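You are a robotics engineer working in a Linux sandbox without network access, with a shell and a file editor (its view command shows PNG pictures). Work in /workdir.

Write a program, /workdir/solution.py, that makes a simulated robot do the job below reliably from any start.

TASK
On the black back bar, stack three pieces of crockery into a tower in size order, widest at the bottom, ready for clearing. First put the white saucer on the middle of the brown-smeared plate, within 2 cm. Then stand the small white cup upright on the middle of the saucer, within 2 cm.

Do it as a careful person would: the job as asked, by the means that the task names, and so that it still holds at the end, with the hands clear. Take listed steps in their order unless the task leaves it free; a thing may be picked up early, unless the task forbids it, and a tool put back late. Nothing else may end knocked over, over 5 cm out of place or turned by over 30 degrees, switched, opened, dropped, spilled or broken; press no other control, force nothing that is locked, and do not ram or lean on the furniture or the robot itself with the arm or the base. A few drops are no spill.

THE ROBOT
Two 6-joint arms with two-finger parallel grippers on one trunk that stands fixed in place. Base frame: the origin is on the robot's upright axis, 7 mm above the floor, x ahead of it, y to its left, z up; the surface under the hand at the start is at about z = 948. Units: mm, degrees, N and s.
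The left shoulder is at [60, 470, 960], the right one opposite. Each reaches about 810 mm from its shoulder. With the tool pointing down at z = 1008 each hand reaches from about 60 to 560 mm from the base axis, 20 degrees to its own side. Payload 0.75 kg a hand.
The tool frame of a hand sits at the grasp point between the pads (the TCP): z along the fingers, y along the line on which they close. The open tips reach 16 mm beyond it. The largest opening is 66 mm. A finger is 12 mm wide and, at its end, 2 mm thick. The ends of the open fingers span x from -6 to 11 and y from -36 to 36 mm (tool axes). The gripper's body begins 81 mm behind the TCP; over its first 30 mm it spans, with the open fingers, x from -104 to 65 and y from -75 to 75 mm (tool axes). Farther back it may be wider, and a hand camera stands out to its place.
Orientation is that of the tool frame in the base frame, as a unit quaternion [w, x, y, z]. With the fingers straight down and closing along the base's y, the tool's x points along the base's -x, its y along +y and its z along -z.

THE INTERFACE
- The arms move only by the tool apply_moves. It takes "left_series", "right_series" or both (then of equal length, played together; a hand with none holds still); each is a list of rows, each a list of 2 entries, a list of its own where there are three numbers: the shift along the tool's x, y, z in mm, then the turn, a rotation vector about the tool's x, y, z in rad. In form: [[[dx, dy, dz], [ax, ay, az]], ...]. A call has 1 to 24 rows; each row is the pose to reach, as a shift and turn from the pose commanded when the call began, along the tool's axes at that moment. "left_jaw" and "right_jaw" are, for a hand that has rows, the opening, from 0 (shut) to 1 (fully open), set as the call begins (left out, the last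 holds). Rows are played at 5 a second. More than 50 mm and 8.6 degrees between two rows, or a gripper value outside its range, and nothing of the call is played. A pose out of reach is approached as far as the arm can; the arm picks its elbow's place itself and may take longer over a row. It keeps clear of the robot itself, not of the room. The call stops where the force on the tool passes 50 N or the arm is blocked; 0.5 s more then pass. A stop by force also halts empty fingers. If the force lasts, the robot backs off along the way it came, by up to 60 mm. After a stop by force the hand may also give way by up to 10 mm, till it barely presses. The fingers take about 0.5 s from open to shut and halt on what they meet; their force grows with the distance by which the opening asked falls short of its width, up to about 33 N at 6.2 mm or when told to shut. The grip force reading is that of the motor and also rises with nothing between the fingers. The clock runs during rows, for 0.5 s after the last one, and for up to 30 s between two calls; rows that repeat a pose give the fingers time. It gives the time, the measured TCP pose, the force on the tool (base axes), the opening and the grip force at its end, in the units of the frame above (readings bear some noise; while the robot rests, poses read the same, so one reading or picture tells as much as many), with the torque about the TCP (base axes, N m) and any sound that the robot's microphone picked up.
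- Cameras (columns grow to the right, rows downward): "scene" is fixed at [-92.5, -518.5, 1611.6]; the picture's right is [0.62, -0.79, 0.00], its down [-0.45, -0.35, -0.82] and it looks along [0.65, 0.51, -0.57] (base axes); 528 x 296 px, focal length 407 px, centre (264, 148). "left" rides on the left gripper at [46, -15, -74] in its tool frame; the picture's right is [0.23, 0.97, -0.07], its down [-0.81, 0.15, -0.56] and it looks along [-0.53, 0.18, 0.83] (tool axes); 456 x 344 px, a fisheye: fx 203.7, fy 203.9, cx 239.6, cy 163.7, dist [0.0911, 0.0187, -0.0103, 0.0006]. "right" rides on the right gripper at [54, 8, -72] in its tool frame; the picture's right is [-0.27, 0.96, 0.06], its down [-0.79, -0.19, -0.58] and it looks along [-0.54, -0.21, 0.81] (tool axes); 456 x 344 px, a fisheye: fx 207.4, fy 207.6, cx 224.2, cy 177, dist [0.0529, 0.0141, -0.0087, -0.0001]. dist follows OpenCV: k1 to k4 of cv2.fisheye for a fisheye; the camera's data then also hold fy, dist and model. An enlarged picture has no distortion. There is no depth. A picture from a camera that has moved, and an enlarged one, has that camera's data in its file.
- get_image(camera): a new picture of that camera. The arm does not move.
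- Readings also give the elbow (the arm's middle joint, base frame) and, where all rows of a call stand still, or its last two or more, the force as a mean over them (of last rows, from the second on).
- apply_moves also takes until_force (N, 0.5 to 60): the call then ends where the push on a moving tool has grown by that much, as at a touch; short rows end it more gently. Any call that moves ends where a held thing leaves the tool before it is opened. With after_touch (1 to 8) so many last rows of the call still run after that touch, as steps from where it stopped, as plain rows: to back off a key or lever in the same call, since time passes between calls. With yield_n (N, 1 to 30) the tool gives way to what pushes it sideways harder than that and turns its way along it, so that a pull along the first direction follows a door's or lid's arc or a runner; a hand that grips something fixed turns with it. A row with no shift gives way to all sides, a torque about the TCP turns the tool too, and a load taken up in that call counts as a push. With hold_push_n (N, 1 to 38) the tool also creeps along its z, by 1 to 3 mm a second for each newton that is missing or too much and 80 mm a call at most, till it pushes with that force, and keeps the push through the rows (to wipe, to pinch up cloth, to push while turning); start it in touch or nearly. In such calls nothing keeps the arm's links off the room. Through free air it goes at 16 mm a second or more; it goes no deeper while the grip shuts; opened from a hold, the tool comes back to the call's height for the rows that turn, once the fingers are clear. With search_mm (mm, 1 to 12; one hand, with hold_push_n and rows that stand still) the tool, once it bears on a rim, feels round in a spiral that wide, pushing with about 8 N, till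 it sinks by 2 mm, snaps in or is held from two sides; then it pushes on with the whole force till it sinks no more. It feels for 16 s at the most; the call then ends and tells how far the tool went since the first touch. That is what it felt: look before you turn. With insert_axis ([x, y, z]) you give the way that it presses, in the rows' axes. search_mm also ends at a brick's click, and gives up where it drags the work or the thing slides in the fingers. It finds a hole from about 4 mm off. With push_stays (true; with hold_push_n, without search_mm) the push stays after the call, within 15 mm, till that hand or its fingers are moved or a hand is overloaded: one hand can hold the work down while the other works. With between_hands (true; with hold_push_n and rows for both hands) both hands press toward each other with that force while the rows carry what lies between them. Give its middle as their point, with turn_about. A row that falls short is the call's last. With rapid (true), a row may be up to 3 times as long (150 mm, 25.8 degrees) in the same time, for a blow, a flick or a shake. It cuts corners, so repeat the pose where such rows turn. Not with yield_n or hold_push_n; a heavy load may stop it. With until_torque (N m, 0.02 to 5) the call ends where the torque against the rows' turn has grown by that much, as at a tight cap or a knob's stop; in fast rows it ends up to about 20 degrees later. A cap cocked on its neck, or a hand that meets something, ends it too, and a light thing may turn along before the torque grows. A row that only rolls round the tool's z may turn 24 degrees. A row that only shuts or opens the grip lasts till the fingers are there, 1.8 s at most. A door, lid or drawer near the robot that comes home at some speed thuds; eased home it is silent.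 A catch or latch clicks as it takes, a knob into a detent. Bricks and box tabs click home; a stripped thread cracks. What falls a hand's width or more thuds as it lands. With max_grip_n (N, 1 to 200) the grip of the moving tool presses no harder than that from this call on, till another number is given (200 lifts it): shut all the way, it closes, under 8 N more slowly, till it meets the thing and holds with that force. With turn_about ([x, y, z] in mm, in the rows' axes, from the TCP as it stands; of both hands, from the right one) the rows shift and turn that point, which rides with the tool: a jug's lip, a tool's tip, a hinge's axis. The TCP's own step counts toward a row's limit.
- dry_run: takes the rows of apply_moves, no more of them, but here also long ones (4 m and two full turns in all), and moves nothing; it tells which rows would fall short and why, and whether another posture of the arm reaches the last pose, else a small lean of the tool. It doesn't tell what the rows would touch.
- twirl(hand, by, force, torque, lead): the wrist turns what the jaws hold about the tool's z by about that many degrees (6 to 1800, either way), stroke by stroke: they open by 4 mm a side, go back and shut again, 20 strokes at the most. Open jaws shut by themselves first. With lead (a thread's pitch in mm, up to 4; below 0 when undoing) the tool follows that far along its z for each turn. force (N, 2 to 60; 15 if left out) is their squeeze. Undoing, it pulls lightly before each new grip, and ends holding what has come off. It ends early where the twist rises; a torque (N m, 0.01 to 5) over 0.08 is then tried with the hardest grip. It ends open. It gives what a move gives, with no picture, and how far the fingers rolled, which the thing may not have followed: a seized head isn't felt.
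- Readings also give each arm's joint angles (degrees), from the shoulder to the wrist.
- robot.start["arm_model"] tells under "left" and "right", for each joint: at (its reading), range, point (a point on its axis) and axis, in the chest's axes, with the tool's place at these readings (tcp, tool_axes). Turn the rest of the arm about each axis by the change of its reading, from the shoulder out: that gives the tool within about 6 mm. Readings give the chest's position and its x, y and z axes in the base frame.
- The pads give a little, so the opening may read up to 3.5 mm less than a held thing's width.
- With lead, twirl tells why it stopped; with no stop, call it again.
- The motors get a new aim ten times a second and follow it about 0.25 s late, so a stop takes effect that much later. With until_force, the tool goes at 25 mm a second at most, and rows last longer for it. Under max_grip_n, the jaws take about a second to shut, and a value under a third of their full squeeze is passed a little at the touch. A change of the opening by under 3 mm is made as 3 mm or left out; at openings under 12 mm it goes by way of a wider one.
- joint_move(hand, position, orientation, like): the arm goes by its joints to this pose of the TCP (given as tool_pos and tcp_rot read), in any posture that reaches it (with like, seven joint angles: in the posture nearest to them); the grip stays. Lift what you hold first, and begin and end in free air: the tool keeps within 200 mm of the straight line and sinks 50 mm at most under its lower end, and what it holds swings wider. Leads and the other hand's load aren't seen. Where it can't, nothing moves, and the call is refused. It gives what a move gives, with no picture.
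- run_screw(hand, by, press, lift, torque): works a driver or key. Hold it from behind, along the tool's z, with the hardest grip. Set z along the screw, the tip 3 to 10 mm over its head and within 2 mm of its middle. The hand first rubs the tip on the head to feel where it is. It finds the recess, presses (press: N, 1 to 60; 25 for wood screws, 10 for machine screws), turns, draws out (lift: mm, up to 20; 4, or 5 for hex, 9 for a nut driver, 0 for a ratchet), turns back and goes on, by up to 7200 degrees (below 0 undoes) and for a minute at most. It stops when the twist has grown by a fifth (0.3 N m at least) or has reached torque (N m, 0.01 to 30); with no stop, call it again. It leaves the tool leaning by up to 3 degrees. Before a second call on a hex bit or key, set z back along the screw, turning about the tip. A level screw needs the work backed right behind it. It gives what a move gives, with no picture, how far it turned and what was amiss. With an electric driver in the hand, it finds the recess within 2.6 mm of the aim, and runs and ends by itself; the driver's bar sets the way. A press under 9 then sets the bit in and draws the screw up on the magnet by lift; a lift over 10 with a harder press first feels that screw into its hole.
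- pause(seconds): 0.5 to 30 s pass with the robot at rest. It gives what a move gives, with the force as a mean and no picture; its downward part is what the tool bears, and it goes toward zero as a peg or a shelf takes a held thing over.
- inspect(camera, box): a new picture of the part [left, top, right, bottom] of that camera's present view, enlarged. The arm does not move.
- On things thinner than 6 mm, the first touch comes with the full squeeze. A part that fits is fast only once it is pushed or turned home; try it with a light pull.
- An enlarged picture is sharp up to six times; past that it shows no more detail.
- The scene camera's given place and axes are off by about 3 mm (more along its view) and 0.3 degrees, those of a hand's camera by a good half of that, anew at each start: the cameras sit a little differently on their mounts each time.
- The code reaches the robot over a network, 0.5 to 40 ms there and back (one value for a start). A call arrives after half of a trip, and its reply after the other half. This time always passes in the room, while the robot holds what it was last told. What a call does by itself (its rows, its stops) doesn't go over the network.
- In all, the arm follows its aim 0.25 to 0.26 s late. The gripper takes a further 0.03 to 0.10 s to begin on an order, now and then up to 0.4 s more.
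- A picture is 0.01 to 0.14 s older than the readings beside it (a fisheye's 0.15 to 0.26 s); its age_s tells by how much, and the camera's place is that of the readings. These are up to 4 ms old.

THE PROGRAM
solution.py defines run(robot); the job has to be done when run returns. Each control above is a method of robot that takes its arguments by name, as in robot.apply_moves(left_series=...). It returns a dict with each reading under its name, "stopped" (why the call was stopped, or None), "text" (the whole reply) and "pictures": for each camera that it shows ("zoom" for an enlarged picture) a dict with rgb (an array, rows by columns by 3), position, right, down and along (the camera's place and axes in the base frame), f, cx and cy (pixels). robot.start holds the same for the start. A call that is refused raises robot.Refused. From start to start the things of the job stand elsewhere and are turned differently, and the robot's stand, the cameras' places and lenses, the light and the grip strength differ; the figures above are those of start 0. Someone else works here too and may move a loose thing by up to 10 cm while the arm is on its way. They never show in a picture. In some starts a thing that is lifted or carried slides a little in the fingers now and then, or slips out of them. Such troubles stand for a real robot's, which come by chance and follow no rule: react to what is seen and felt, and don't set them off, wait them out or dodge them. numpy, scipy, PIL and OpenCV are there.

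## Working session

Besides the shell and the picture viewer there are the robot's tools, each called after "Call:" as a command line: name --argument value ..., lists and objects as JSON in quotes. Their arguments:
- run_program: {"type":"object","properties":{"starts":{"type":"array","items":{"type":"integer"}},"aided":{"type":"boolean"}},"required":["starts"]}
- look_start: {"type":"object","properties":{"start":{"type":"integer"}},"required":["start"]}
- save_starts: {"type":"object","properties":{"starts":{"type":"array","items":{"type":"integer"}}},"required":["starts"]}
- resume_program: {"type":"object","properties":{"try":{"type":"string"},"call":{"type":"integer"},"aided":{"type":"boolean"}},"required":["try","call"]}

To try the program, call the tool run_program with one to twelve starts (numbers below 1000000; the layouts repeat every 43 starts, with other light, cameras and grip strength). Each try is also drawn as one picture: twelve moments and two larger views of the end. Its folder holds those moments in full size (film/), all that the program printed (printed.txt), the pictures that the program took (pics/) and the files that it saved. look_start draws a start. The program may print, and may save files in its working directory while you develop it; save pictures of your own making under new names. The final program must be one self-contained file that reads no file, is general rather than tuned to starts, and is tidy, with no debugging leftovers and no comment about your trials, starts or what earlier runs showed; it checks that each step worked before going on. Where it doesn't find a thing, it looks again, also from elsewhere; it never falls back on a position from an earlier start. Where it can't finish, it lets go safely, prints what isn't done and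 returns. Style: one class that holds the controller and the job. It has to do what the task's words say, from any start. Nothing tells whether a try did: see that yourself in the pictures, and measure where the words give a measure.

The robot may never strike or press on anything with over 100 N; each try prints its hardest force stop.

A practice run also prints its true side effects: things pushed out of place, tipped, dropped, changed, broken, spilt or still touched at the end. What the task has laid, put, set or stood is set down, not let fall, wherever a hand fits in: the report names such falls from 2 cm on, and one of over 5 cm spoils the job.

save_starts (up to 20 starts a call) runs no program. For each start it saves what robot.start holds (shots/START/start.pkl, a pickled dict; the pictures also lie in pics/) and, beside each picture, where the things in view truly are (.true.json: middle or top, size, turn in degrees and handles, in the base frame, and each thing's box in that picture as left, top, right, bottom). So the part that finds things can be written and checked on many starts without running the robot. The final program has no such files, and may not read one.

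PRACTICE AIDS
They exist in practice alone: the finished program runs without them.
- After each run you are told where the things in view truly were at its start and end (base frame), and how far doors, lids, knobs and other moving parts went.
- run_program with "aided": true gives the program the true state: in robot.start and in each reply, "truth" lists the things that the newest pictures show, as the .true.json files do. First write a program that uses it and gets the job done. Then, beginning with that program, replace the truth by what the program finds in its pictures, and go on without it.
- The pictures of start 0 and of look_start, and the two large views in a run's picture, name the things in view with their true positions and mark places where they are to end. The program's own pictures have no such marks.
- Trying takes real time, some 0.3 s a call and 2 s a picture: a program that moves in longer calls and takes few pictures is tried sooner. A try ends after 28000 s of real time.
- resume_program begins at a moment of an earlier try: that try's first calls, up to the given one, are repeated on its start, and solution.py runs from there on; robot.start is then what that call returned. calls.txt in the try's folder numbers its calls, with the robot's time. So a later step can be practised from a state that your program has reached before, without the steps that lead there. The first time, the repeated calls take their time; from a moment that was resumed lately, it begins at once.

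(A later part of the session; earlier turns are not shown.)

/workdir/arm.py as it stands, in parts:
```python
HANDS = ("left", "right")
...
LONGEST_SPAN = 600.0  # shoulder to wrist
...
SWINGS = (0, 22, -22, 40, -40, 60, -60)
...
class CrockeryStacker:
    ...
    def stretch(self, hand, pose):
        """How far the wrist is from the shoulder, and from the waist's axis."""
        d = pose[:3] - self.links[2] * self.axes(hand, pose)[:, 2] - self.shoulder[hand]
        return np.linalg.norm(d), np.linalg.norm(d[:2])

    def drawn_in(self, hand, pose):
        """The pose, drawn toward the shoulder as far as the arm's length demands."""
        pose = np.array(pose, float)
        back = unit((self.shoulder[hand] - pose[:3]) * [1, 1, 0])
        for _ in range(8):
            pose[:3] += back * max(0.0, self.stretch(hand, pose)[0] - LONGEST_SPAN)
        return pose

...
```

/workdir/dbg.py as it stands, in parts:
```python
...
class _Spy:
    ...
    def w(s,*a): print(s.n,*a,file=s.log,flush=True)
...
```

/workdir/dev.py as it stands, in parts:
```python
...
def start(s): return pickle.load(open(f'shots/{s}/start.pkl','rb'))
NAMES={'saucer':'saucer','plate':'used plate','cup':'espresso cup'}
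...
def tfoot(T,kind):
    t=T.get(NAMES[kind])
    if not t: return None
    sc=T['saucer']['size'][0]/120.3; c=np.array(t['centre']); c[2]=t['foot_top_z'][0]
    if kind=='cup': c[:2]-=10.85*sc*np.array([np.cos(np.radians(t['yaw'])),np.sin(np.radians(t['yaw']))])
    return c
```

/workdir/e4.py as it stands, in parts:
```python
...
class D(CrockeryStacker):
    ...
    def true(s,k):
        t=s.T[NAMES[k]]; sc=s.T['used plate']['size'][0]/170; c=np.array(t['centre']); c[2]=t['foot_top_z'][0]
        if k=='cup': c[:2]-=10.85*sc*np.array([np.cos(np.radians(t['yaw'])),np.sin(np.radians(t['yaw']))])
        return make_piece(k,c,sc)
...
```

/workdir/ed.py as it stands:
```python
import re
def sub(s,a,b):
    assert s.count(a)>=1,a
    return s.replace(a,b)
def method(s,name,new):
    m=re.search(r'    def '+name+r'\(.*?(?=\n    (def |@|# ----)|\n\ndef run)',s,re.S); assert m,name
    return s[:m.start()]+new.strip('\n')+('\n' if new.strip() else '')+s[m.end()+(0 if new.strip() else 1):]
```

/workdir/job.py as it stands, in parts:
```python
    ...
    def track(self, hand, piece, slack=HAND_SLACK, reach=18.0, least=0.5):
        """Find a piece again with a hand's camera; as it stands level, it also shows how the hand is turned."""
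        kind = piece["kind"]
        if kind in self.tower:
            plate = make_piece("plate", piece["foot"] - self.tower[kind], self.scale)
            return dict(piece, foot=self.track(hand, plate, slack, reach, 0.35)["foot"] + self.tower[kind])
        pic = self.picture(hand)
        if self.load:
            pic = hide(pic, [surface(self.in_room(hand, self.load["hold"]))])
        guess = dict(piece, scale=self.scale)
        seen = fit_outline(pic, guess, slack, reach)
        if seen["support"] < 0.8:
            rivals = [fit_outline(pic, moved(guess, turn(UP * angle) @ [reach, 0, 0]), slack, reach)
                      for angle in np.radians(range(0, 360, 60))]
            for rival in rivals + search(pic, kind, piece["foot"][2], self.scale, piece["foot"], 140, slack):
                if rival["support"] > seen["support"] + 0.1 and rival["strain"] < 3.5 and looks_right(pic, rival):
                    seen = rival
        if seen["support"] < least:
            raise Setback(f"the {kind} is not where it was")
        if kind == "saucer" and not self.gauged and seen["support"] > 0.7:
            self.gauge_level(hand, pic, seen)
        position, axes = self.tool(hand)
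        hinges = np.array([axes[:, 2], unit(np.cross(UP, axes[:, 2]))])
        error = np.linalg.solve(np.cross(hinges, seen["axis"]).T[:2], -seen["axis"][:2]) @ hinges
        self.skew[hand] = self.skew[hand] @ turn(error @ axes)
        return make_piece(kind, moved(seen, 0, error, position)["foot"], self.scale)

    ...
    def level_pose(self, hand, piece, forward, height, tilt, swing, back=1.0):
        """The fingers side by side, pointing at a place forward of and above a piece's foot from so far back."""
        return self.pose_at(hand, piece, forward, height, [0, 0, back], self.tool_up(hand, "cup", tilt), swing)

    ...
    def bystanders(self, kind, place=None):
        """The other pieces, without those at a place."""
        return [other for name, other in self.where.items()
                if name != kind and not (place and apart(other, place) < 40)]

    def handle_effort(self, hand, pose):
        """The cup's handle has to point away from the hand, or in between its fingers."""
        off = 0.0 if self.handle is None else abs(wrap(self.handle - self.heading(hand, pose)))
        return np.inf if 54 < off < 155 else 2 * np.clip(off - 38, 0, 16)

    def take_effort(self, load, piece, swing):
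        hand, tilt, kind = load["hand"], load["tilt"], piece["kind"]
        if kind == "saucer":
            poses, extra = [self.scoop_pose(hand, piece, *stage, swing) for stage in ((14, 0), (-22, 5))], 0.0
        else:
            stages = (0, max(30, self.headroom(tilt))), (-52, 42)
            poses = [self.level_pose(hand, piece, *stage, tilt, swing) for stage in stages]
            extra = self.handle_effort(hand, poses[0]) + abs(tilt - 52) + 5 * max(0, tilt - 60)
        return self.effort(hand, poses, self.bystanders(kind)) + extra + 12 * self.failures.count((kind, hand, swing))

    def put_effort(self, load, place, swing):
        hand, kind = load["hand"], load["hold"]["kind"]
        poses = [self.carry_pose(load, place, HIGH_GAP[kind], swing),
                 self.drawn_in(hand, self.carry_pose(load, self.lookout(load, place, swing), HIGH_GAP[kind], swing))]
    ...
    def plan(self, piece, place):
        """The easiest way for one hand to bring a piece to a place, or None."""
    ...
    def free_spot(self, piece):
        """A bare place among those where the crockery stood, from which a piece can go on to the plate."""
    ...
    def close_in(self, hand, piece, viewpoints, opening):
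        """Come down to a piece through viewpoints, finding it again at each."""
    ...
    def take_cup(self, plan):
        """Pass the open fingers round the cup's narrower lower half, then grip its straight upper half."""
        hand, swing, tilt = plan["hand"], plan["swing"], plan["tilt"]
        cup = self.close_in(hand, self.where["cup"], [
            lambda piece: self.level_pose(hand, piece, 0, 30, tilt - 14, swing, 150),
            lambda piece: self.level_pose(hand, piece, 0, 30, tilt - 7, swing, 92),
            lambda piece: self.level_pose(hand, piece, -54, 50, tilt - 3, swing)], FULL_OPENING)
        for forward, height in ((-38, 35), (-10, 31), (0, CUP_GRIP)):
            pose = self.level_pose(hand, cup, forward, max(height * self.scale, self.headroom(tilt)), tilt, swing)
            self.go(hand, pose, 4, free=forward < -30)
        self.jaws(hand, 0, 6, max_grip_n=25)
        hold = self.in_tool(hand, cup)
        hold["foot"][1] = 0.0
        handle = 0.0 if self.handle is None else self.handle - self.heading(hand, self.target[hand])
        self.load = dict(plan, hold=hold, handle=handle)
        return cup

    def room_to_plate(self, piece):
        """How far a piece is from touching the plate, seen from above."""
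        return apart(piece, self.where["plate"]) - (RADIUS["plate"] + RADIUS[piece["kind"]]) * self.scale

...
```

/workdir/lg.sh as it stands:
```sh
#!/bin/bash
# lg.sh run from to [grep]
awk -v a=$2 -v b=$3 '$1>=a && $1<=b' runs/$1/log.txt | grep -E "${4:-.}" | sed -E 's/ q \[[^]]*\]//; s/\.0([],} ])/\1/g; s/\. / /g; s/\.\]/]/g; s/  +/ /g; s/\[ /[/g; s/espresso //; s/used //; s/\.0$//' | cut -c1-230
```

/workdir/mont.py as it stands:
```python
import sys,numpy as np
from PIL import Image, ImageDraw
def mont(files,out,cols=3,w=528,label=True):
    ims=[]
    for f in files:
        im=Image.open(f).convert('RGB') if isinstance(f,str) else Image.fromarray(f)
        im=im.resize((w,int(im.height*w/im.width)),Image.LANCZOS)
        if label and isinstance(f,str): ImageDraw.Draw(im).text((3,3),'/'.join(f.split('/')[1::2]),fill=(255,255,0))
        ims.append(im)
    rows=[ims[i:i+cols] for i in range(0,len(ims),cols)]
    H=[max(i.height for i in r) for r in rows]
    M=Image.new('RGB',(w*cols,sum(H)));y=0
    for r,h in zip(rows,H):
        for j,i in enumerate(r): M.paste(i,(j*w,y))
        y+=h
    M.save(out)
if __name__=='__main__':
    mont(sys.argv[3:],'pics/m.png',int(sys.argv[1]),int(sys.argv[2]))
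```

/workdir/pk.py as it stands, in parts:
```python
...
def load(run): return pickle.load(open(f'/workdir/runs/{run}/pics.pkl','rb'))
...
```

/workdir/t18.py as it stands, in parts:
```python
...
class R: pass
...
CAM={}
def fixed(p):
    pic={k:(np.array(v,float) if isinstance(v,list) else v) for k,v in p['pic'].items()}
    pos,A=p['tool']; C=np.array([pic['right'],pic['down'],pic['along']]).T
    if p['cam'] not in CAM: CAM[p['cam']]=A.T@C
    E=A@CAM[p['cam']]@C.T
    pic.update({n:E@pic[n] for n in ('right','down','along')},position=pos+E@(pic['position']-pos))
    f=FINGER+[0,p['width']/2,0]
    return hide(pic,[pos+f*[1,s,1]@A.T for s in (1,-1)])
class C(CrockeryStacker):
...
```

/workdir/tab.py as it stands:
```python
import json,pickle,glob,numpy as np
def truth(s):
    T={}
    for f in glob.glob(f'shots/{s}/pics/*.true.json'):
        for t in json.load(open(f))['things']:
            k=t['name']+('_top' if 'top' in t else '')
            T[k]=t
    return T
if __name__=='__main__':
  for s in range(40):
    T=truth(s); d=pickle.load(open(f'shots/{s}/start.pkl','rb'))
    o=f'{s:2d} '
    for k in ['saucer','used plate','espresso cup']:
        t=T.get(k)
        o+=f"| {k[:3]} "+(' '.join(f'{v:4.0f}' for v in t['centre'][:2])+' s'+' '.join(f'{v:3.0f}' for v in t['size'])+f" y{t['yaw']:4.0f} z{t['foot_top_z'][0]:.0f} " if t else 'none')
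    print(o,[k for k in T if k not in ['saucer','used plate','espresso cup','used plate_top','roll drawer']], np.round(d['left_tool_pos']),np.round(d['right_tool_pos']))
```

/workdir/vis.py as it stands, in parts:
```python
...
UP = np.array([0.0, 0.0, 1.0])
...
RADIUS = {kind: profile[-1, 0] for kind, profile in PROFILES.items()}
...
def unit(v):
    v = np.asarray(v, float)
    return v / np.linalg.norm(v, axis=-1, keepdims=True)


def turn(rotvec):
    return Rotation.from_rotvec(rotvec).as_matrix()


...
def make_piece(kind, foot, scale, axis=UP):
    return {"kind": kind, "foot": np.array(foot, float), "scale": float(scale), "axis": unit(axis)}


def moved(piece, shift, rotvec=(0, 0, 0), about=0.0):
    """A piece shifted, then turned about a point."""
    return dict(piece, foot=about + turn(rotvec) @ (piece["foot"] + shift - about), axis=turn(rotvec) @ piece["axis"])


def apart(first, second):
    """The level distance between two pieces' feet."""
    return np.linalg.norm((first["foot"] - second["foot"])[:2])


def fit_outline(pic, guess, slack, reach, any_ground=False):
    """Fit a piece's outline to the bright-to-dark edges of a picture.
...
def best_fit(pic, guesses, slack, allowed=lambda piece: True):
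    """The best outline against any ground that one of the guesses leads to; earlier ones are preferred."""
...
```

```bash
cd /workdir && cp job.py job_v5.py && python3 - <<'E'
from ed import *
s=open('job.py').read()
s=sub(s,'''            rivals = [fit_outline(pic, moved(guess, turn(UP * angle) @ [reach, 0, 0]), slack, reach)
                      for angle in np.radians(range(0, 360, 60))]
''','''            guesses = [moved(guess, turn(UP * angle) @ [reach, 0, 0]) for angle in np.radians(range(0, 360, 60))]
            # A cup is tall enough to show against bright things behind the bar.
            rivals = [best_fit(pic, [guess] + guesses, slack)] if kind == "cup" else []
            rivals += [fit_outline(pic, other, slack, reach) for other in guesses]
''')
s=sub(s,'''        cup = self.close_in(hand, self.where["cup"], [
            lambda piece: self.level_pose(hand, piece, 0, 30, tilt - 14, swing, 150),
            lambda piece: self.level_pose(hand, piece, 0, 30, tilt - 7, swing, 92),
''','''        steeper = 4 * np.clip(self.failures.count(self.attempt) - 1, 0, 3)
        cup = self.close_in(hand, self.where["cup"], [
            lambda piece: self.level_pose(hand, piece, 0, 30, tilt - steeper - 14, swing, 150),
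            lambda piece: self.level_pose(hand, piece, 0, 30, tilt - steeper - 7, swing, 92),
''')
open('job.py','w').write(s)
E
cat vis.py arm.py job.py dbg.py > solution.py
cat > t37.py <<'E'
from t18 import *
rng=np.random.default_rng(0); n=0;bad=0
for run in sorted(sum([glob.glob('runs/'+a+'*') for a in sys.argv[1:]],[])):
    if not os.path.exists(run+'/pics.pkl'): continue
    r=R(); r.start=start(0); c=C(r); CAM.clear(); c.gauged=True
    for p in pk.load(os.path.basename(run)):
        if 'tool' in p and not p['zoom']: fixed(p)
        if 'close_in' in p['stack'] and 'track' in p['stack'] and 'guess' in p and p['guess']['kind']=='cup':
            c.p=p; c.scale=p['scale']; c.load=None; o=[]
            for sh in (0,6,10,14):
                g=moved(p['guess'],sh*unit(rng.normal(size=3)*[1,1,.5]))
                try: o.append(c.track(p['cam'],g,*p['args'])['foot'])
                except Setback: o.append(np.full(3,np.nan))
            e=np.linalg.norm(np.array(o)-o[0],axis=1); n+=1
            if not e.max()<4 or not np.linalg.norm(o[0]-p['guess']['foot'])<20 or '035' in run: print(run[5:],p['n'],p['args'][1],o[0]-p['guess']['foot'],e)
print(n)
E
python3 t37.py 035 032 027 026
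```

```text
026_start4309 79 22 [-10.82 -14.12  10.46] [0.   0.34 1.19 0.25]
026_start4310 80 14 [-25.94  75.19  -0.91] [0.   0.83 0.59  nan]
026_start4311 84 14 [ 56.45 -27.46  -2.2 ] [0.   0.34 0.12 0.27]
026_start4311 91 22 [-14.55  13.77   9.21] [0.   0.77 0.58 0.49]
026_start4316 77 14 [49.84 61.19 -1.81] [0.   0.01 0.32 0.43]
026_start4320 76 14 [nan nan nan] [nan nan nan nan]
027_start4317 69 14 [44.38 48.12  0.52] [0.   0.09 1.02 0.99]
027_start4317 77 22 [ -9.58 -18.22  -1.04] [0.   0.25 0.12 0.32]
027_start4322 72 14 [ 14.58 -53.94  -1.39] [0.   0.06 0.21 0.08]
027_start4326 86 14 [-38.19  41.56  -1.42] [0.   0.22 0.09 0.15]
027_start4327 91 14 [ 48.94 -58.52   0.43] [0.    nan 0.62 0.51]
027_start4330 70 14 [ -2.36 -68.36  -1.65] [0.   0.19 0.27 0.28]
032_start4336 83 22 [ -2.44 -15.75  13.54] [0.   1.14 0.73 0.06]
035_start8607 10 22 [-8.1   8.06  1.72] [0.   1.18 0.21 1.51]
035_start8607 12 14 [-2.13  7.74 -1.19] [0.   0.11 0.05 0.11]
035_start8607 22 22 [-6.95  8.    2.51] [0.   0.27 0.3  1.32]
035_start8607 24 14 [-2.53  7.   -2.21] [0.   0.12 0.05 0.06]
035_start8607 33 22 [-8.12  7.65  2.19] [0.   0.18 0.43 0.74]
035_start8607 35 14 [-1.7   7.56 -2.28] [ 0.    0.03  0.08 20.69]
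104
```

Call:
resume_program --try "033_start8607" --call 79 --aided true

```text
start 8607: the program ran to its end; ended at 173 s after 60 calls; force stops 0; side effects: none; picture: runs/036_start8607/film.png
truly, at the start (base frame, mm): saucer middle [421.0, 137.0, 926.0], turned 24.0 degrees; used plate top [523.0, -139.0, 927.0], turned 55.0 degrees; espresso cup middle [712.0, -130.0, 947.0], turned 6.0 degrees; used plate middle [523.0, -139.0, 927.0], turned -125.0 degrees; roll drawer middle [437.0, 237.0, 781.0], slid to 61.1 (shut 0.0, open 362.0)
truly, at the end (base frame, mm): saucer middle [526.0, -133.0, 933.0], turned -8.0 degrees; espresso cup middle [533.0, -127.0, 961.0], turned 18.0 degrees
truly, parts that move: roll drawer slides from 0 (shut) to 362 (open) mm: 61.1 at the start, 61.1 to 61.1 on the way, 61.1 at the end
```

```bash
cd /workdir && ./lg.sh 036_start8607 0 100 .
```

```text
0 TRUE saucer [526, -133, 933] 0 -8
0 TRUE cup [792, -189, 947] 0 6
3 mv l [60 260 1130 0 0 0] e [0.1 -0.6 -2.6] F [1 -11 10] w 66
7 SURVEY level 919.2 scale 0.987 handle 5 {'plate': [528, -139, 919], 'cup': [787, -192, 919], 'saucer': [531, -134, 926]} {'saucer': [3, 6, 7]}
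7 PLAN cup {'hand': 'right', 'tilt': 66, 'swing': 0, 'effort': 83.52998523076712}
8 TRUE plate [523, -139, 927] 0 -125
8 mv r [677 -234 1041 52 -0 0] e [-0.6 0.3 -5.3] F [-22 -8 -6] w 65.7
9 mv r [677 -234 1041 52 -0 0] e [-0.6 0.3 3.2] F [14 6 -2] w 65.7
10 track cup [778.3 -183.8 919.2] skew [-0 0.4 4.5] sup 1
11 mv r [705 -213 997 59 -0 0] e [0.4 -0 -3.2] F [-20 -9 -0] w 65.7
12 track cup [776.7 -175.7 919.3] skew [0 0.3 4.6] sup 0.15
13 mv r [726 -197 970 63 -0 0] e [0.6 -0.6 -3.1] F [-21 -9 1] w 65.7
14 closely sup 0.85
14 track close cup [773.1 -173.6 920.1] [0 0]
15 mv r [737 -189 955 66 -0 0] e [-0.1 0.2 -2.1] F [-22 -10 2] w 65.7
16 mv r [763 -178 952 66 -0 0] e [-1 0.5 -3.8] F [-30 -15 -1] w 65.7
17 mv r [772 -174 959 66 -0 0] e [-1.3 0.5 -3.2] F [-32 -15 -1] w 65.7
18 TRUE cup [792, -187, 947] 0 5
18 jaws 0 56.7
19 TRUE cup [791, -188, 961] 1 6
19 mv r [772 -174 983 65 -0 0] e [-0.9 -0.2 -13.6] F [-2 -1 -11] w 56.7
20 TRUE cup [791, -188, 971] 1 6
20 mv r [772 -174 983 65 -0 0] e [-0.3 -0.2 -3.7] F [18 8 -5] w 56.7
21 hold [30.2 -1.1 18.5] [-0.92 -0.01 -0.4 ] 1 
22 TRUE cup [747, -183, 971] 1 7
22 mv r [726 -168 983 66 -1 0] e [-0.8 1.2 -4.1] F [29 14 -4] w 56.7
23 hold [30.1 -1.1 18.6] [-0.92 -0.01 -0.4 ] 1 
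24 TRUE cup [708, -180, 974] 1 8
24 mv r [686 -164 983 66 -1 0] e [-0.2 0.2 -0.7] F [24 12 -4] w 56.7
25 hold [30.3 -1.3 18.7] [-0.92 -0.01 -0.4 ] 1 
26 TRUE cup [671, -175, 993] 1 9
26 mv r [648 -161 1001 66 -1 0] e [1 -0.1 0.3] F [20 11 -4] w 56.7
27 hold [30.1 -0.8 18.5] [-0.92 -0.01 -0.4 ] 1 
28 TRUE cup [634, -175, 994] 2 10
28 mv r [612 -160 1001 66 -1 0] e [-0.8 -0.4 0.7] F [14 7 -7] w 56.7
29 hold [29.9 -1.1 18.4] [-0.92 -0.01 -0.4 ] 1 
30 TRUE cup [601, -173, 993] 2 12
30 mv r [577 -159 1001 67 -1 0] e [0.6 0.5 0.9] F [16 11 -4] w 56.7
31 hold [30.4 -1.2 18.5] [-0.92 -0.01 -0.4 ] 1 
32 TRUE cup [567, -175, 994] 2 13
32 mv r [544 -160 1001 67 -1 0] e [-0.1 -1.6 1.1] F [16 9 -4] w 56.7
33 hold [30.6 -1.1 18.6] [-0.92 -0.01 -0.4 ] 1 
34 TRUE cup [537, -175, 993] 2 15
34 mv r [512 -161 1002 67 -1 0] e [0.5 -0.9 -0.1] F [15 9 -4] w 56.7
35 hold [30.2 -1.2 18.4] [-0.92 -0.01 -0.4 ] 1 
36 TRUE cup [506, -175, 994] 2 17
36 mv r [482 -163 1001 67 -1 0] e [0.2 0.3 0.8] F [15 8 -4] w 56.7
37 hold [30.2 -1.1 18.6] [-0.92 -0.01 -0.4 ] 1 
38 TRUE cup [477, -177, 994] 2 18
38 mv r [453 -166 1001 66 -1 0] e [-0.6 0.9 0.7] F [12 11 -4] w 56.7
39 TRUE cup [477, -176, 994] 2 18
39 hold [29.6 -1 18.1] [-0.92 -0.01 -0.4 ] 1 
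40 track plate [511.9 -117.7 921.4] skew [0 -0.4 3.3] sup 0.93
41 TRUE cup [502, -153, 993] 0 18
41 mv r [479 -142 1002 67 -1 0] e [-0.8 -0.4 -0.4] F [-11 -10 -2] w 56.7
42 hold [30.1 -0.9 18.3] [-0.92 -0.01 -0.4 ] 1 
43 TRUE cup [532, -128, 993] 0 18
43 mv r [507 -115 1002 67 -1 0] e [1.7 -1 -0.7] F [-11 -10 -2] w 56.7
44 hold [30 -1.1 17.9] [-0.92 -0.01 -0.4 ] 1 
45 TRUE cup [532, -127, 980] 1 19
45 mv r [507 -115 988 67 -1 0] e [0.7 0.3 0 ] F [3 1 6] w 56.7
46 hold [30.3 -1 18 ] [-0.92 -0.01 -0.4 ] 1 
47 TRUE cup [532, -128, 965] 0 18
47 mv r [507 -115 972 67 -1 0] e [0.7 -0.3 1.3] F [4 1 6] w 56.7
48 TRUE cup [532, -128, 963] 0 18
48 mv r [507 -115 970 67 -1 0] e [0.6 -0.2 1.3] F [4 0 6] w 56.7
49 TRUE cup [532, -128, 961] 1 18
49 mv r [507 -115 968 67 -1 0] e [-0.1 -0.2 1.3] F [2 -0 6] w 56.7
50 TRUE cup [532, -127, 961] 1 18
50 mv r [507 -115 966 67 -1 0] e [0.3 0.2 3.3] F [3 1 6] w 56.7
51 mv r [507 -115 964 67 -1 0] e [0.2 0.7 5.3] F [3 3 7] w 56.7
51 touch 13.1
52 TRUE cup [533, -127, 961] 0 18
52 jaws 66 66
53 mv r [470 -144 976 67 -1 0] e [-1 1.2 2.2] F [13 9 -3] w 66
54 mv l [270 470 1130 0 0 0] e [0 0 0.4] F [8 -2 2] w 66
55 mv r [452 -158 986 67 -1 0] e [-1.3 1.3 1.9] F [11 9 -4] w 66
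56 mv r [452 -158 1049 45 -1 0] e [-2.6 0.3 1.8] F [-12 -9 -6] w 66
57 mv r [270 -470 1130 0 0 0] e [0.1 -0.1 1.9] F [-0 2 -9] w 66
60 SURVEY level 919.3 scale 0.988 handle 20 {'plate': [528, -139, 919], 'saucer': [531, -134, 926], 'cup': [525, -132, 933]} {'saucer': [3, 6, 7], 'cup': [-2, 7, 14]}
```

```bash
cd /workdir && cat dev.py; ls shots | tr '\n' ' '; grep -l "plan(" t*.py; python3 - <<'E'
import json,glob
f=glob.glob('/workdir/shots/7/pics/*scene.true.json'); print(f); print(open(f[0]).read()[:1200])
E
```

```text
import json,glob,pickle,numpy as np,cv2,time
from PIL import Image
from tab import truth
from mont import mont
np.set_printoptions(suppress=True,linewidth=200,precision=2)
def load(f):
    c=json.load(open(f[:-4]+'.json'))
    c={k:(np.array(v) if isinstance(v,list) else v) for k,v in c.items()}
    c['rgb']=np.array(Image.open(f).convert('RGB')); return c
def start(s): return pickle.load(open(f'shots/{s}/start.pkl','rb'))
NAMES={'saucer':'saucer','plate':'used plate','cup':'espresso cup'}
def draw(pic,fits,z=2):
    im=cv2.resize(pic['rgb'],None,fx=z,fy=z,interpolation=cv2.INTER_CUBIC)
    for f in fits:
        for p,h in zip(f['outline'],f['hits']):
            if np.abs(p).max()<3000: cv2.circle(im,tuple(int(v) for v in (p+.5)*z),2,(0,200,0) if h else (255,0,0),-1)
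    return im
def tfoot(T,kind):
    t=T.get(NAMES[kind])
    if not t: return None
    sc=T['saucer']['size'][0]/120.3; c=np.array(t['centre']); c[2]=t['foot_top_z'][0]
    if kind=='cup': c[:2]-=10.85*sc*np.array([np.cos(np.radians(t['yaw'])),np.sin(np.radians(t['yaw']))])
    return c
0 1 10 11 12 13 14 15 16 17 18 19 2 20 21 22 23 24 25 26 27 28 29 3 30 31 32 33 34 35 36 37 38 39 4 5 6 7 8 9 t19.py
t4.py
['/workdir/shots/7/pics/000_scene.true.json']
{"time_s": 0.0, "things": [{"name": "saucer", "centre": [421.0, 137.0, 926.0], "size": [119.0, 119.0, 12.0], "yaw": 24.0, "tilt": 0, "foot_top_z": [920.0, 932.0], "box": [169, 147, 220, 178]}, {"name": "used plate", "top": [523.0, -139.0, 927.0], "size": [62.0, 62.0], "yaw": 55.0}, {"name": "espresso cup", "centre": [712.0, -130.0, 947.0], "size": [83.0, 62.0, 53.0], "yaw": 6.0, "tilt": 0, "foot_top_z": [920.0, 974.0], "box": [342, 186, 381, 222]}, {"name": "used plate", "centre": [523.0, -139.0, 927.0], "size": [169.0, 169.0, 14.0], "yaw": -125.0, "tilt": 0, "foot_top_z": [920.0, 934.0], "box": [229, 203, 318, 270]}, {"name": "roll drawer", "centre": [437.0, 237.0, 781.0], "handles": [[250.0, 223.0, 787.0]], "moves": "slides", "axis": [-1.0, -0.07, 0.0], "now": 61.1, "shut_open": [0.0, 362.0], "box": [126, 138, 184, 296]}]}
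```

```bash
cd /workdir && cat t19.py; nproc
```

```text
from dev import *
exec(open('vis.py').read()+open('arm.py').read()+open('job.py').read())
class R: pass
ims=[]
for s in range(40):
    T=truth(s); r=R(); r.start=start(s); c=CrockeryStacker(r)
    if s==18: T['used plate']=dict(centre=[489.,98,985],foot_top_z=[977,0])
    if 'used plate' not in T: continue
    c.scale=T['saucer']['size'][0]/120.3; c.level=T['saucer']['foot_top_z'][0]; c.handle=T['espresso cup']['yaw']
    c.where={k:make_piece(k,tfoot(T,k),c.scale) for k in NAMES}
    pic=r.start['pictures']['scene']
    X,Y=np.meshgrid(np.arange(900,200,-4.),np.arange(650,-550,-4.),indexing='ij')
    px=project(pic,np.stack([X,Y,0*X+c.level+8],-1)).astype(np.float32)
    im=cv2.remap(np.asarray(pic['rgb'],np.uint8),px[...,0],px[...,1],cv2.INTER_LINEAR)
    for k,col in (('saucer',(0,255,0)),('cup',(0,255,255))):
        p=c.plan(c.where[k],c.where['plate'])
        c.load=dict(p,over=c.where[k]); st=c.route(c.where['plate'],0)
        for f in [c.where[k]['foot']]+[x[0]['foot'] for x in st]:
            cv2.circle(im,(int((650-f[1])/4),int((900-f[0])/4)),int(PROFILES[k][-1,0]*c.scale/4),col,1)
    cv2.putText(im,str(s),(3,14),0,0.5,(255,255,0),1)
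    ims.append(im)
while len(ims)%5: ims.append(0*ims[0])
m=np.vstack([np.hstack(ims[i:i+5]) for i in range(0,len(ims),5)])
cv2.imwrite('pics/m.png',m[...,::-1]); print(m.shape)
2
```

```bash
cd /workdir && cat > t38.py <<'E'
from dev import *
import sys
exec(open('vis.py').read()+open('arm.py').read()+open('job.py').read())
class R: pass
tot=0
for s in range(int(sys.argv[1]),40,2):
    T=truth(s); r=R(); r.start=start(s); c=CrockeryStacker(r)
    if s==18: T['used plate']=dict(centre=[489.,98,985],foot_top_z=[977,0])
    if 'used plate' not in T or 'espresso cup' not in T: print(s,'skip'); continue
    c.scale=T['saucer']['size'][0]/120.3; c.level=T['saucer']['foot_top_z'][0]; c.handle=T['espresso cup']['yaw']
    W={k:make_piece(k,tfoot(T,k),c.scale) for k in NAMES}
    for kind in ('cup','saucer'):
        for a in range(0,360,45):
            c.where=dict(W)
            if kind=='cup': c.where['saucer']=dict(W['saucer'],foot=W['plate']['foot']+7*UP)
            p=c.where[kind]=moved(W[kind],turn(UP*np.radians(a))@[95,0,0])
            if any(apart(p,o)<(RADIUS[kind]+RADIUS[o['kind']])*c.scale+3 for o in c.bystanders(kind)): continue
            tot+=1
            pl=c.plan(p,c.where['plate'])
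            if pl is None:
                takes=[min(c.take_effort(dict(hand=h,tilt=t),p,sw) for sw in SWINGS for t in ((50,55,60,66,72) if kind=='cup' else (65,))) for h in HANDS]
                print(s,kind,a,p['foot'][:2].round(),'plate',W['plate']['foot'][:2].round(),'dist',[round(np.linalg.norm((p['foot']-c.shoulder[h])[:2])) for h in HANDS],'gap',round(c.room_to_plate(p)),'handle',c.handle,'takes',np.round(takes),flush=True)
print(tot)
E
(timeout 560 python3 t38.py 0 > /tmp/a0.txt 2>&1 &  timeout 560 python3 t38.py 1 > /tmp/a1.txt 2>&1; wait); cat /tmp/a0.txt /tmp/a1.txt
```

```text
0 saucer 45 [514. 212.] plate [ 470. -234.] dist [522, 819] gap 300 handle 10.0 takes [ 0. inf]
0 saucer 90 [447. 240.] plate [ 470. -234.] dist [450, 808] gap 327 handle 10.0 takes [ 0. inf]
26 saucer 0 [605. 159.] plate [ 680. -100.] dist [628, 832] gap 122 handle 13.0 takes [ 0. inf]
26 saucer 45 [577. 226.] plate [ 680. -100.] dist [572, 867] gap 194 handle 13.0 takes [ 0. inf]
26 saucer 90 [510. 254.] plate [ 680. -100.] dist [499, 852] gap 245 handle 13.0 takes [ 0. inf]
26 saucer 135 [443. 226.] plate [ 680. -100.] dist [454, 794] gap 255 handle 13.0 takes [ 0. inf]
28 cup 0 [678. -27.] plate [660. 149.] dist [793, 760] gap 59 handle -14.0 takes [inf 71.]
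28 cup 270 [ 583. -122.] plate [660. 149.] dist [790, 628] gap 164 handle -14.0 takes [inf 11.]
28 cup 315 [650. -94.] plate [660. 149.] dist [817, 700] gap 125 handle -14.0 takes [inf 17.]
38 cup 0 [754. -75.] plate [381. -15.] dist [883, 799] gap 264 handle 1.0 takes [inf inf]
38 cup 45 [726.  -8.] plate [381. -15.] dist [820, 811] gap 231 handle 1.0 takes [inf inf]
309
5 skip
7 cup 0 [ 796. -131.] plate [ 523. -139.] dist [951, 811] gap 159 handle 6.0 takes [inf inf]
7 cup 45 [769. -64.] plate [ 523. -139.] dist [887, 817] gap 142 handle 6.0 takes [inf inf]
7 cup 90 [701. -36.] plate [ 523. -139.] dist [817, 774] gap 91 handle 6.0 takes [inf inf]
15 cup 0 [ 615. -110.] plate [526. 230.] dist [803, 661] gap 234 handle -19.0 takes [inf 11.]
15 cup 270 [ 520. -205.] plate [526. 230.] dist [817, 530] gap 318 handle -19.0 takes [inf 11.]
15 cup 315 [ 587. -178.] plate [526. 230.] dist [835, 602] gap 295 handle -19.0 takes [inf 11.]
21 cup 0 [ 865. -623.] plate [ 610. -434.] dist [1358, 819] gap 198 handle -5.0 takes [inf inf]
21 cup 315 [ 837. -690.] plate [ 610. -434.] dist [1396, 808] gap 223 handle -5.0 takes [inf inf]
27 cup 0 [ 828. -218.] plate [ 418. -136.] dist [1031, 808] gap 301 handle 20.0 takes [inf inf]
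27 cup 45 [ 800. -151.] plate [ 418. -136.] dist [966, 806] gap 266 handle 20.0 takes [inf inf]
31 cup 0 [642. -87.] plate [600. 150.] dist [805, 697] gap 126 handle 21.0 takes [inf  2.]
31 cup 225 [ 480. -154.] plate [600. 150.] dist [752, 526] gap 212 handle 21.0 takes [inf  2.]
31 cup 270 [ 547. -182.] plate [600. 150.] dist [814, 566] gap 222 handle 21.0 takes [inf  2.]
31 cup 315 [ 614. -154.] plate [600. 150.] dist [835, 638] gap 190 handle 21.0 takes [inf  2.]
37 cup 45 [711.  -5.] plate [413.   3.] dist [806, 800] gap 195 handle -3.0 takes [inf inf]
279
```

```bash
cd /workdir && python3 - <<'E'
from dev import *
import re
exec(open('vis.py').read()+open('arm.py').read()+open('job.py').read())
class R: pass
r=R(); r.start=start(7); c=CrockeryStacker(r); print(c.links,c.shoulder); print(r.start['arm_model']['right']['range'])
for s in range(40):
    T=truth(s); r.start=start(s); c=CrockeryStacker(r)
    if 'espresso cup' not in T: continue
    f=tfoot(T,'cup'); d=min(np.linalg.norm((f-c.shoulder[h])[:2]) for h in HANDS)
    f2=tfoot(T,'saucer'); d2=min(np.linalg.norm((f2-c.shoulder[h])[:2]) for h in HANDS)
    if d>660 or d2>600: print(s,f.round(),round(d),round(d2),c.shoulder['right'].round())
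E
grep -n "LONGEST_SPAN" arm_v*.py job_*.py | grep "= " | head
```

```text
[305.83 300.01 199.82] {'left': array([ 59.9, 470.1, 960.1]), 'right': array([  59.9, -469.9,  960.1])}
[[-175.0, 175.0], [-104.0, 70.0], [0.0, 0.0], [2.0, 178.0], [-175.0, 175.0], [-105.0, 126.0], [-175.0, 175.0]]
5 [695. 126. 956.] 723 586 [  60. -470.  960.]
7 [ 701. -131.  920.] 725 491 [  60. -470.  960.]
11 [575.  17. 876.] 686 465 [  60. -470.  960.]
21 [ 770. -623.  959.] 726 563 [  60. -470.  960.]
27 [ 733. -218.  935.] 718 559 [  60. -470.  960.]
28 [583. -27. 954.] 685 357 [  60. -470.  960.]
34 [ 618. -200.  846.] 620 625 [  60. -470.  960.]
36 [545.   5. 853.] 672 340 [  60. -470.  960.]
37 [644. -72. 831.] 707 474 [  60. -470.  960.]
38 [659. -75. 914.] 718 572 [  60. -470.  960.]
39 [ 614. -306.  861.] 578 604 [  60. -470.  960.]
arm_v2.py:9:LONGEST_SPAN = 600.0  # shoulder to wrist
arm_v2.py:115:            pose[:3] += back * max(0.0, self.stretch(hand, pose)[0] - LONGEST_SPAN)
arm_v3.py:9:LONGEST_SPAN = 600.0  # shoulder to wrist
arm_v3.py:124:            pose[:3] += back * max(0.0, self.stretch(hand, pose)[0] - LONGEST_SPAN)
arm_v4.py:9:LONGEST_SPAN = 600.0  # shoulder to wrist
arm_v4.py:129:            pose[:3] += back * max(0.0, self.stretch(hand, pose)[0] - LONGEST_SPAN)
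```

```bash
cd /workdir && python3 - <<'E'
from ed import *
s=open('job.py').read()
s=sub(s,'''            extra = self.handle_effort(hand, poses[0]) + abs(tilt - 52) + 5 * max(0, tilt - 60)
''','''            extra = self.handle_effort(hand, poses[0]) + abs(tilt - 52) + 5 * max(0, tilt - 60)
            # The fingertips still hold a cup that stands a little beyond the TCP's reach.
            beyond = self.stretch(hand, poses[0])[0] - LONGEST_SPAN
            if 0 < beyond < 11:
                poses[0], extra = self.drawn_in(hand, poses[0]), extra + 12 * beyond
''')
open('job.py','w').write(s)
s=open('t38.py').read()
s=sub(s,"                print(s,kind","""                c.stood=[w['foot'] for w in W.values()]+[p['foot']]
                pic=dict(r.start['pictures']['scene']); pic['rgb']=0*np.asarray(pic['rgb'])+30; c.picture=lambda cam:pic
                try: sp=c.free_spot(p)['foot'][:2].round()
                except Setback: sp=None
                print('SPOT',sp,s,kind""")
s=sub(s,"range(int(sys.argv[1]),40,2)","map(int,sys.argv[1:])")
open('t39.py','w').write(s)
E
(timeout 560 python3 t39.py 0 26 28 38 37 > /tmp/a0.txt 2>&1 &  timeout 560 python3 t39.py 7 15 21 27 31 > /tmp/a1.txt 2>&1; wait); cat /tmp/a0.txt /tmp/a1.txt
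cat vis.py arm.py job.py dbg.py > solution.py; sed -i 's/^LONGEST_SPAN = 600.0/LONGEST_SPAN = 580.0/' solution.py
```

```text
SPOT [447.  15.] 0 saucer 45 [514. 212.] plate [ 470. -234.] dist [522, 819] gap 300 handle 10.0 takes [ 0. inf]
SPOT [447.  15.] 0 saucer 90 [447. 240.] plate [ 470. -234.] dist [450, 808] gap 327 handle 10.0 takes [ 0. inf]
SPOT [484.  14.] 26 saucer 0 [605. 159.] plate [ 680. -100.] dist [628, 832] gap 122 handle 13.0 takes [ 0. inf]
SPOT [484.  14.] 26 saucer 45 [577. 226.] plate [ 680. -100.] dist [572, 867] gap 194 handle 13.0 takes [ 0. inf]
SPOT [484.  14.] 26 saucer 90 [510. 254.] plate [ 680. -100.] dist [499, 852] gap 245 handle 13.0 takes [ 0. inf]
SPOT [443.  14.] 26 saucer 135 [443. 226.] plate [ 680. -100.] dist [454, 794] gap 255 handle 13.0 takes [ 0. inf]
SPOT [396.  11.] 28 cup 315 [650. -94.] plate [660. 149.] dist [817, 700] gap 125 handle -14.0 takes [inf 17.]
SPOT None 38 cup 45 [726.  -8.] plate [381. -15.] dist [820, 811] gap 231 handle 1.0 takes [inf inf]
78
SPOT None 7 cup 0 [ 796. -131.] plate [ 523. -139.] dist [951, 811] gap 159 handle 6.0 takes [inf inf]
SPOT None 7 cup 45 [769. -64.] plate [ 523. -139.] dist [887, 817] gap 142 handle 6.0 takes [inf inf]
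SPOT [520.  -5.] 15 cup 0 [ 615. -110.] plate [526. 230.] dist [803, 661] gap 234 handle -19.0 takes [inf 11.]
SPOT [520.   5.] 15 cup 270 [ 520. -205.] plate [526. 230.] dist [817, 530] gap 318 handle -19.0 takes [inf 11.]
SPOT [520.  -3.] 15 cup 315 [ 587. -178.] plate [526. 230.] dist [835, 602] gap 295 handle -19.0 takes [inf 11.]
SPOT None 21 cup 0 [ 865. -623.] plate [ 610. -434.] dist [1358, 819] gap 198 handle -5.0 takes [inf inf]
SPOT None 21 cup 315 [ 837. -690.] plate [ 610. -434.] dist [1396, 808] gap 223 handle -5.0 takes [inf inf]
SPOT None 27 cup 0 [ 828. -218.] plate [ 418. -136.] dist [1031, 808] gap 301 handle 20.0 takes [inf inf]
SPOT None 27 cup 45 [ 800. -151.] plate [ 418. -136.] dist [966, 806] gap 266 handle 20.0 takes [inf inf]
SPOT [368. -17.] 31 cup 0 [642. -87.] plate [600. 150.] dist [805, 697] gap 126 handle 21.0 takes [inf  2.]
SPOT [368. -14.] 31 cup 225 [ 480. -154.] plate [600. 150.] dist [752, 526] gap 212 handle 21.0 takes [inf  2.]
SPOT [368.  -7.] 31 cup 270 [ 547. -182.] plate [600. 150.] dist [814, 566] gap 222 handle 21.0 takes [inf  2.]
SPOT [368. -14.] 31 cup 315 [ 614. -154.] plate [600. 150.] dist [835, 638] gap 190 handle 21.0 takes [inf  2.]
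76
```

Call:
resume_program --try "033_start8607" --call 79 --aided true

```text
start 8607: the program ran to its end; ended at 173 s after 60 calls; force stops 0; side effects: none; picture: runs/037_start8607/film.png
truly, at the start (base frame, mm): saucer middle [421.0, 137.0, 926.0], turned 24.0 degrees; used plate top [523.0, -139.0, 927.0], turned 55.0 degrees; espresso cup middle [712.0, -130.0, 947.0], turned 6.0 degrees; used plate middle [523.0, -139.0, 927.0], turned -125.0 degrees; roll drawer middle [437.0, 237.0, 781.0], slid to 61.1 (shut 0.0, open 362.0)
truly, at the end (base frame, mm): saucer middle [526.0, -133.0, 933.0], turned -8.0 degrees; espresso cup middle [534.0, -129.0, 961.0], turned 18.0 degrees
truly, parts that move: roll drawer slides from 0 (shut) to 362 (open) mm: 61.1 at the start, 61.1 to 61.1 on the way, 61.1 at the end
```

```bash
cd /workdir && ./lg.sh 037_start8607 0 24 . ; ./lg.sh 037_start8607 25 100 'PRINT|SURVEY|touch|jaws|SLID'
```

```text
0 TRUE saucer [526, -133, 933] 0 -8
0 TRUE cup [792, -189, 947] 0 6
3 mv l [60 260 1130 0 0 0] e [-0.2 -0.4 -2.3] F [1 -7 3] w 66
7 SURVEY level 919.2 scale 0.987 handle 5 {'plate': [528, -139, 919], 'cup': [787, -192, 919], 'saucer': [531, -134, 926]} {'saucer': [3, 6, 7]}
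7 PLAN cup {'hand': 'right', 'tilt': 72, 'swing': 0, 'effort': 231.02029980747284}
8 TRUE plate [523, -139, 927] 0 -125
8 mv r [668 -237 1028 58 -0 0] e [-2.3 1.3 -6.6] F [-18 -6 -2] w 65.7
9 mv r [668 -237 1028 58 -0 0] e [-0.6 1.1 1.9] F [-1 1 -9] w 65.7
10 track cup [778.4 -176.8 921.8] skew [-0 -1 4.1] sup 0.14
11 mv r [701 -208 991 65 0 0] e [0.8 -1 -3.6] F [-19 -8 1] w 65.7
12 track cup [774.7 -172.3 922.3] skew [0 -1.2 4.1] sup 0.5
13 mv r [724 -193 973 69 -0 0] e [1.1 -0.5 -1.9] F [-17 -9 2] w 65.7
14 closely sup 0.85
14 track close cup [773.5 -170.5 921 ] [0 0]
15 mv r [738 -186 963 72 -0 0] e [0.5 -0.9 -2.6] F [-21 -11 2] w 65.7
16 mv r [763 -175 963 72 -0 0] e [-1.8 1.5 -4.7] F [-29 -13 -0] w 65.7
17 mv r [773 -171 963 72 -0 0] e [-7.8 -0.8 -4.8] F [-30 -13 0] w 65.7
18 TRUE cup [791, -187, 947] 0 5
18 jaws 0 57.7
19 TRUE cup [788, -189, 963] 1 5
19 mv r [766 -174 986 72 0 0] e [-3.6 -0.5 -11.8] F [-2 -1 -12] w 57.7
20 TRUE cup [789, -190, 968] 1 5
20 mv r [766 -174 986 72 0 0] e [-2.6 -1.4 -6.7] F [-2 1 -10] w 57.7
21 TRUE cup [791, -191, 976] 0 5
21 mv r [766 -174 986 72 0 0] e [-1.3 -2.6 0.9] F [17 7 -6] w 57.7
22 hold [32.1 -1.4 22 ] [-0.95 0 -0.32] 1 
23 TRUE cup [748, -184, 973] 1 6
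23 mv r [722 -168 986 71 0 0] e [-0.7 -0.4 -2.7] F [26 15 -3] w 57.7
24 hold [32.3 -1.4 21.7] [-0.95 0 -0.32] 1 
51 touch 13.7
52 jaws 66 66
60 SURVEY level 919.3 scale 0.988 handle 20 {'plate': [528, -139, 919], 'saucer': [531, -134, 926], 'cup': [526, -134, 933]} {'saucer': [3, 6, 7], 'cup': [-2, 6, 14]}
```

```bash
cd /workdir && sed -i 's/if 0 < beyond < 11:/if 0 < beyond < TIP + 8:/' job.py && cat vis.py arm.py job.py dbg.py > solution.py; sed -i 's/^LONGEST_SPAN = 600.0/LONGEST_SPAN = 568.0/' solution.py
```

```text
(no output)
```

Call:
resume_program --try "033_start8607" --call 79 --aided true

```text
start 8607: the program ran to its end; ended at 172 s after 60 calls; force stops 0; side effects: none; picture: runs/038_start8607/film.png
truly, at the start (base frame, mm): saucer middle [421.0, 137.0, 926.0], turned 24.0 degrees; used plate top [523.0, -139.0, 927.0], turned 55.0 degrees; espresso cup middle [712.0, -130.0, 947.0], turned 6.0 degrees; used plate middle [523.0, -139.0, 927.0], turned -125.0 degrees; roll drawer middle [437.0, 237.0, 781.0], slid to 61.1 (shut 0.0, open 362.0)
truly, at the end (base frame, mm): saucer middle [526.0, -133.0, 933.0], turned -8.0 degrees; espresso cup middle [534.0, -129.0, 961.0], turned 19.0 degrees
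truly, parts that move: roll drawer slides from 0 (shut) to 362 (open) mm: 61.1 at the start, 61.1 to 61.1 on the way, 61.1 at the end
```

```bash
cd /workdir && ./lg.sh 038_start8607 0 26 . ; ./lg.sh 038_start8607 27 200 'PRINT|SURVEY|touch|jaws|SLID'
```

```text
0 TRUE saucer [526, -133, 933] 0 -8
0 TRUE cup [792, -189, 947] 0 6
3 mv l [60 260 1130 0 0 0] e [-0.1 -0.1 -2.4] F [2 -5 2] w 66
7 SURVEY level 919.2 scale 0.987 handle 5 {'plate': [528, -139, 919], 'cup': [787, -192, 919], 'saucer': [531, -134, 926]} {'saucer': [3, 6, 7]}
7 PLAN cup {'hand': 'right', 'tilt': 72, 'swing': 0, 'effort': 363.00897813470465}
8 TRUE plate [523, -139, 927] 0 -125
8 mv r [668 -237 1028 58 -0 0] e [-1 -0 -7] F [-17 -8 -2] w 65.7
9 mv r [668 -237 1028 58 -0 0] e [-1 -0.2 0.2] F [1 -1 -8] w 65.7
10 track cup [778.4 -177.1 921.7] skew [0 -0.9 4.2] sup 0.18
11 mv r [701 -209 991 65 -0 0] e [-0.4 0.3 -2.4] F [-17 -6 0] w 65.7
12 track cup [775.3 -172 922.7] skew [0 -1.4 4 ] sup 0.31
13 mv r [725 -193 973 69 -0 0] e [1.8 -0 -1.5] F [-23 -10 -0] w 65.7
14 closely sup 0.89
14 track close cup [773.9 -169.6 920.6] [0 0]
15 mv r [738 -185 962 72 0 0] e [0.5 -1.4 -3 ] F [-22 -9 2] w 65.7
16 mv r [764 -174 962 72 0 0] e [-9.3 -2.9 -1.6] F [-27 -13 1] w 65.7
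17 mv r [773 -170 962 72 0 0] e [-18.3 -6.8 -1.7] F [-27 -12 -1] w 65.7
18 TRUE cup [792, -188, 947] 0 5
18 jaws 0 57
19 TRUE cup [786, -189, 960] 1 5
19 mv r [755 -177 988 72 -0 0] e [-5.1 -1.8 -14.3] F [19 7 -6] w 57
20 TRUE cup [788, -190, 968] 1 5
20 mv r [755 -177 988 72 -0 0] e [-3.9 -2.2 -5.9] F [1 0 -8] w 57
21 TRUE cup [787, -188, 972] 0 6
21 mv r [755 -177 988 72 -0 0] e [-4.4 -0.1 -2.5] F [8 4 -8] w 57
22 TRUE cup [787, -187, 972] 0 6
22 hold [31.6 -0.5 32.4] [-0.95 -0 -0.32] 0.89 
23 TRUE cup [749, -182, 972] 1 7
23 mv r [713 -172 989 71 -0 0] e [-0.7 -0.9 -2.9] F [26 13 -4] w 57
24 hold [31.3 -0.4 32.6] [-0.95 -0 -0.32] 0.89 
25 TRUE cup [711, -180, 974] 1 8
25 mv r [673 -168 989 71 -0 0] e [0.8 -1.5 -0.7] F [22 11 -5] w 57
26 hold [31.4 -0.6 32.7] [-0.95 -0 -0.32] 0.89 
51 touch 14
52 jaws 66 66
60 SURVEY level 919.3 scale 0.988 handle 20 {'plate': [528, -139, 919], 'saucer': [531, -133, 926], 'cup': [528, -133, 933]} {'saucer': [3, 6, 7], 'cup': [-0, 6, 14]}
```

```bash
cd /workdir && cat vis.py arm.py job.py dbg.py > solution.py; awk '{printf "%s%s ", $1, substr($4,1,1)}' runs/033_start8609/calls.txt; echo; ls runs/033_start8609/pics | grep png | grep -E "scene|zoom" | tr '\n' ' '
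```

```text
1j 2j 3a 4a 5g 6i 7i 8i 9i 10a 11g 12a 13g 14a 15g 16a 17a 18a 19a 20a 21a 22a 23a 24a 25a 26a 27a 28g 29a 30g 31a 32g 33a 34g 35a 36g 37a 38g 39a 40g 41a 42g 43g 44a 45g 46a 47g 48a 49a 50a 51a 52a 53a 54a 55a 56a 57a 58a 59a 60a 61a 62a 63a 64g 65i 66i 67a 68a 69a 70a 71g 72a 73g 74a 75g 76a 77a 78a 79a 80a 81a 82g 83a 84g 85a 86g 87a 88g 89a 90g 91a 92g 93a 94g 95a 96g 97a 98g 99a 100g 101a 102g 103g 104a 105g 106a 107g 108a 109g 110a 111g 112a 113a 114a 115a 116a 117a 118a 119a 120g 121i 122i 123i 124a 125g 126a 127g 128a 129g 130a 131a 132a 133a 134a 135g 136a 137g 138a 139g 140a 141g 142a 143g 144g 145a 146g 147a 148g 149a 150g 151a 152g 153a 154a 155a 156a 157a 158a 159a 160a 161a 162g 163i 164i 165i 166a 167g 168a 169g 170a 171g 172a 173a 174a 175g 176i 177i 178i 179a 180g 181a 182g 183a 184g 185a 186a 187a 188a 189a 190g 191a 192g 193a 194g 195a 196g 197a 198g 199a 200g 201g 202a 203g 204a 205g 206a 207g 208a 209a 210a 211a 212a 213a 214a 215a 216g 217i 218i 219i 
000_scene.png 006_scene.png 007_zoom.png 008_zoom.png 009_zoom.png 010_zoom.png 076_scene.png 077_zoom.png 078_zoom.png 142_scene.png 143_zoom.png 144_zoom.png 145_zoom.png 189_scene.png 190_zoom.png 191_zoom.png 192_zoom.png 203_scene.png 204_zoom.png 205_zoom.png 206_zoom.png 248_scene.png 249_zoom.png 250_zoom.png 251_zoom.png 
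```

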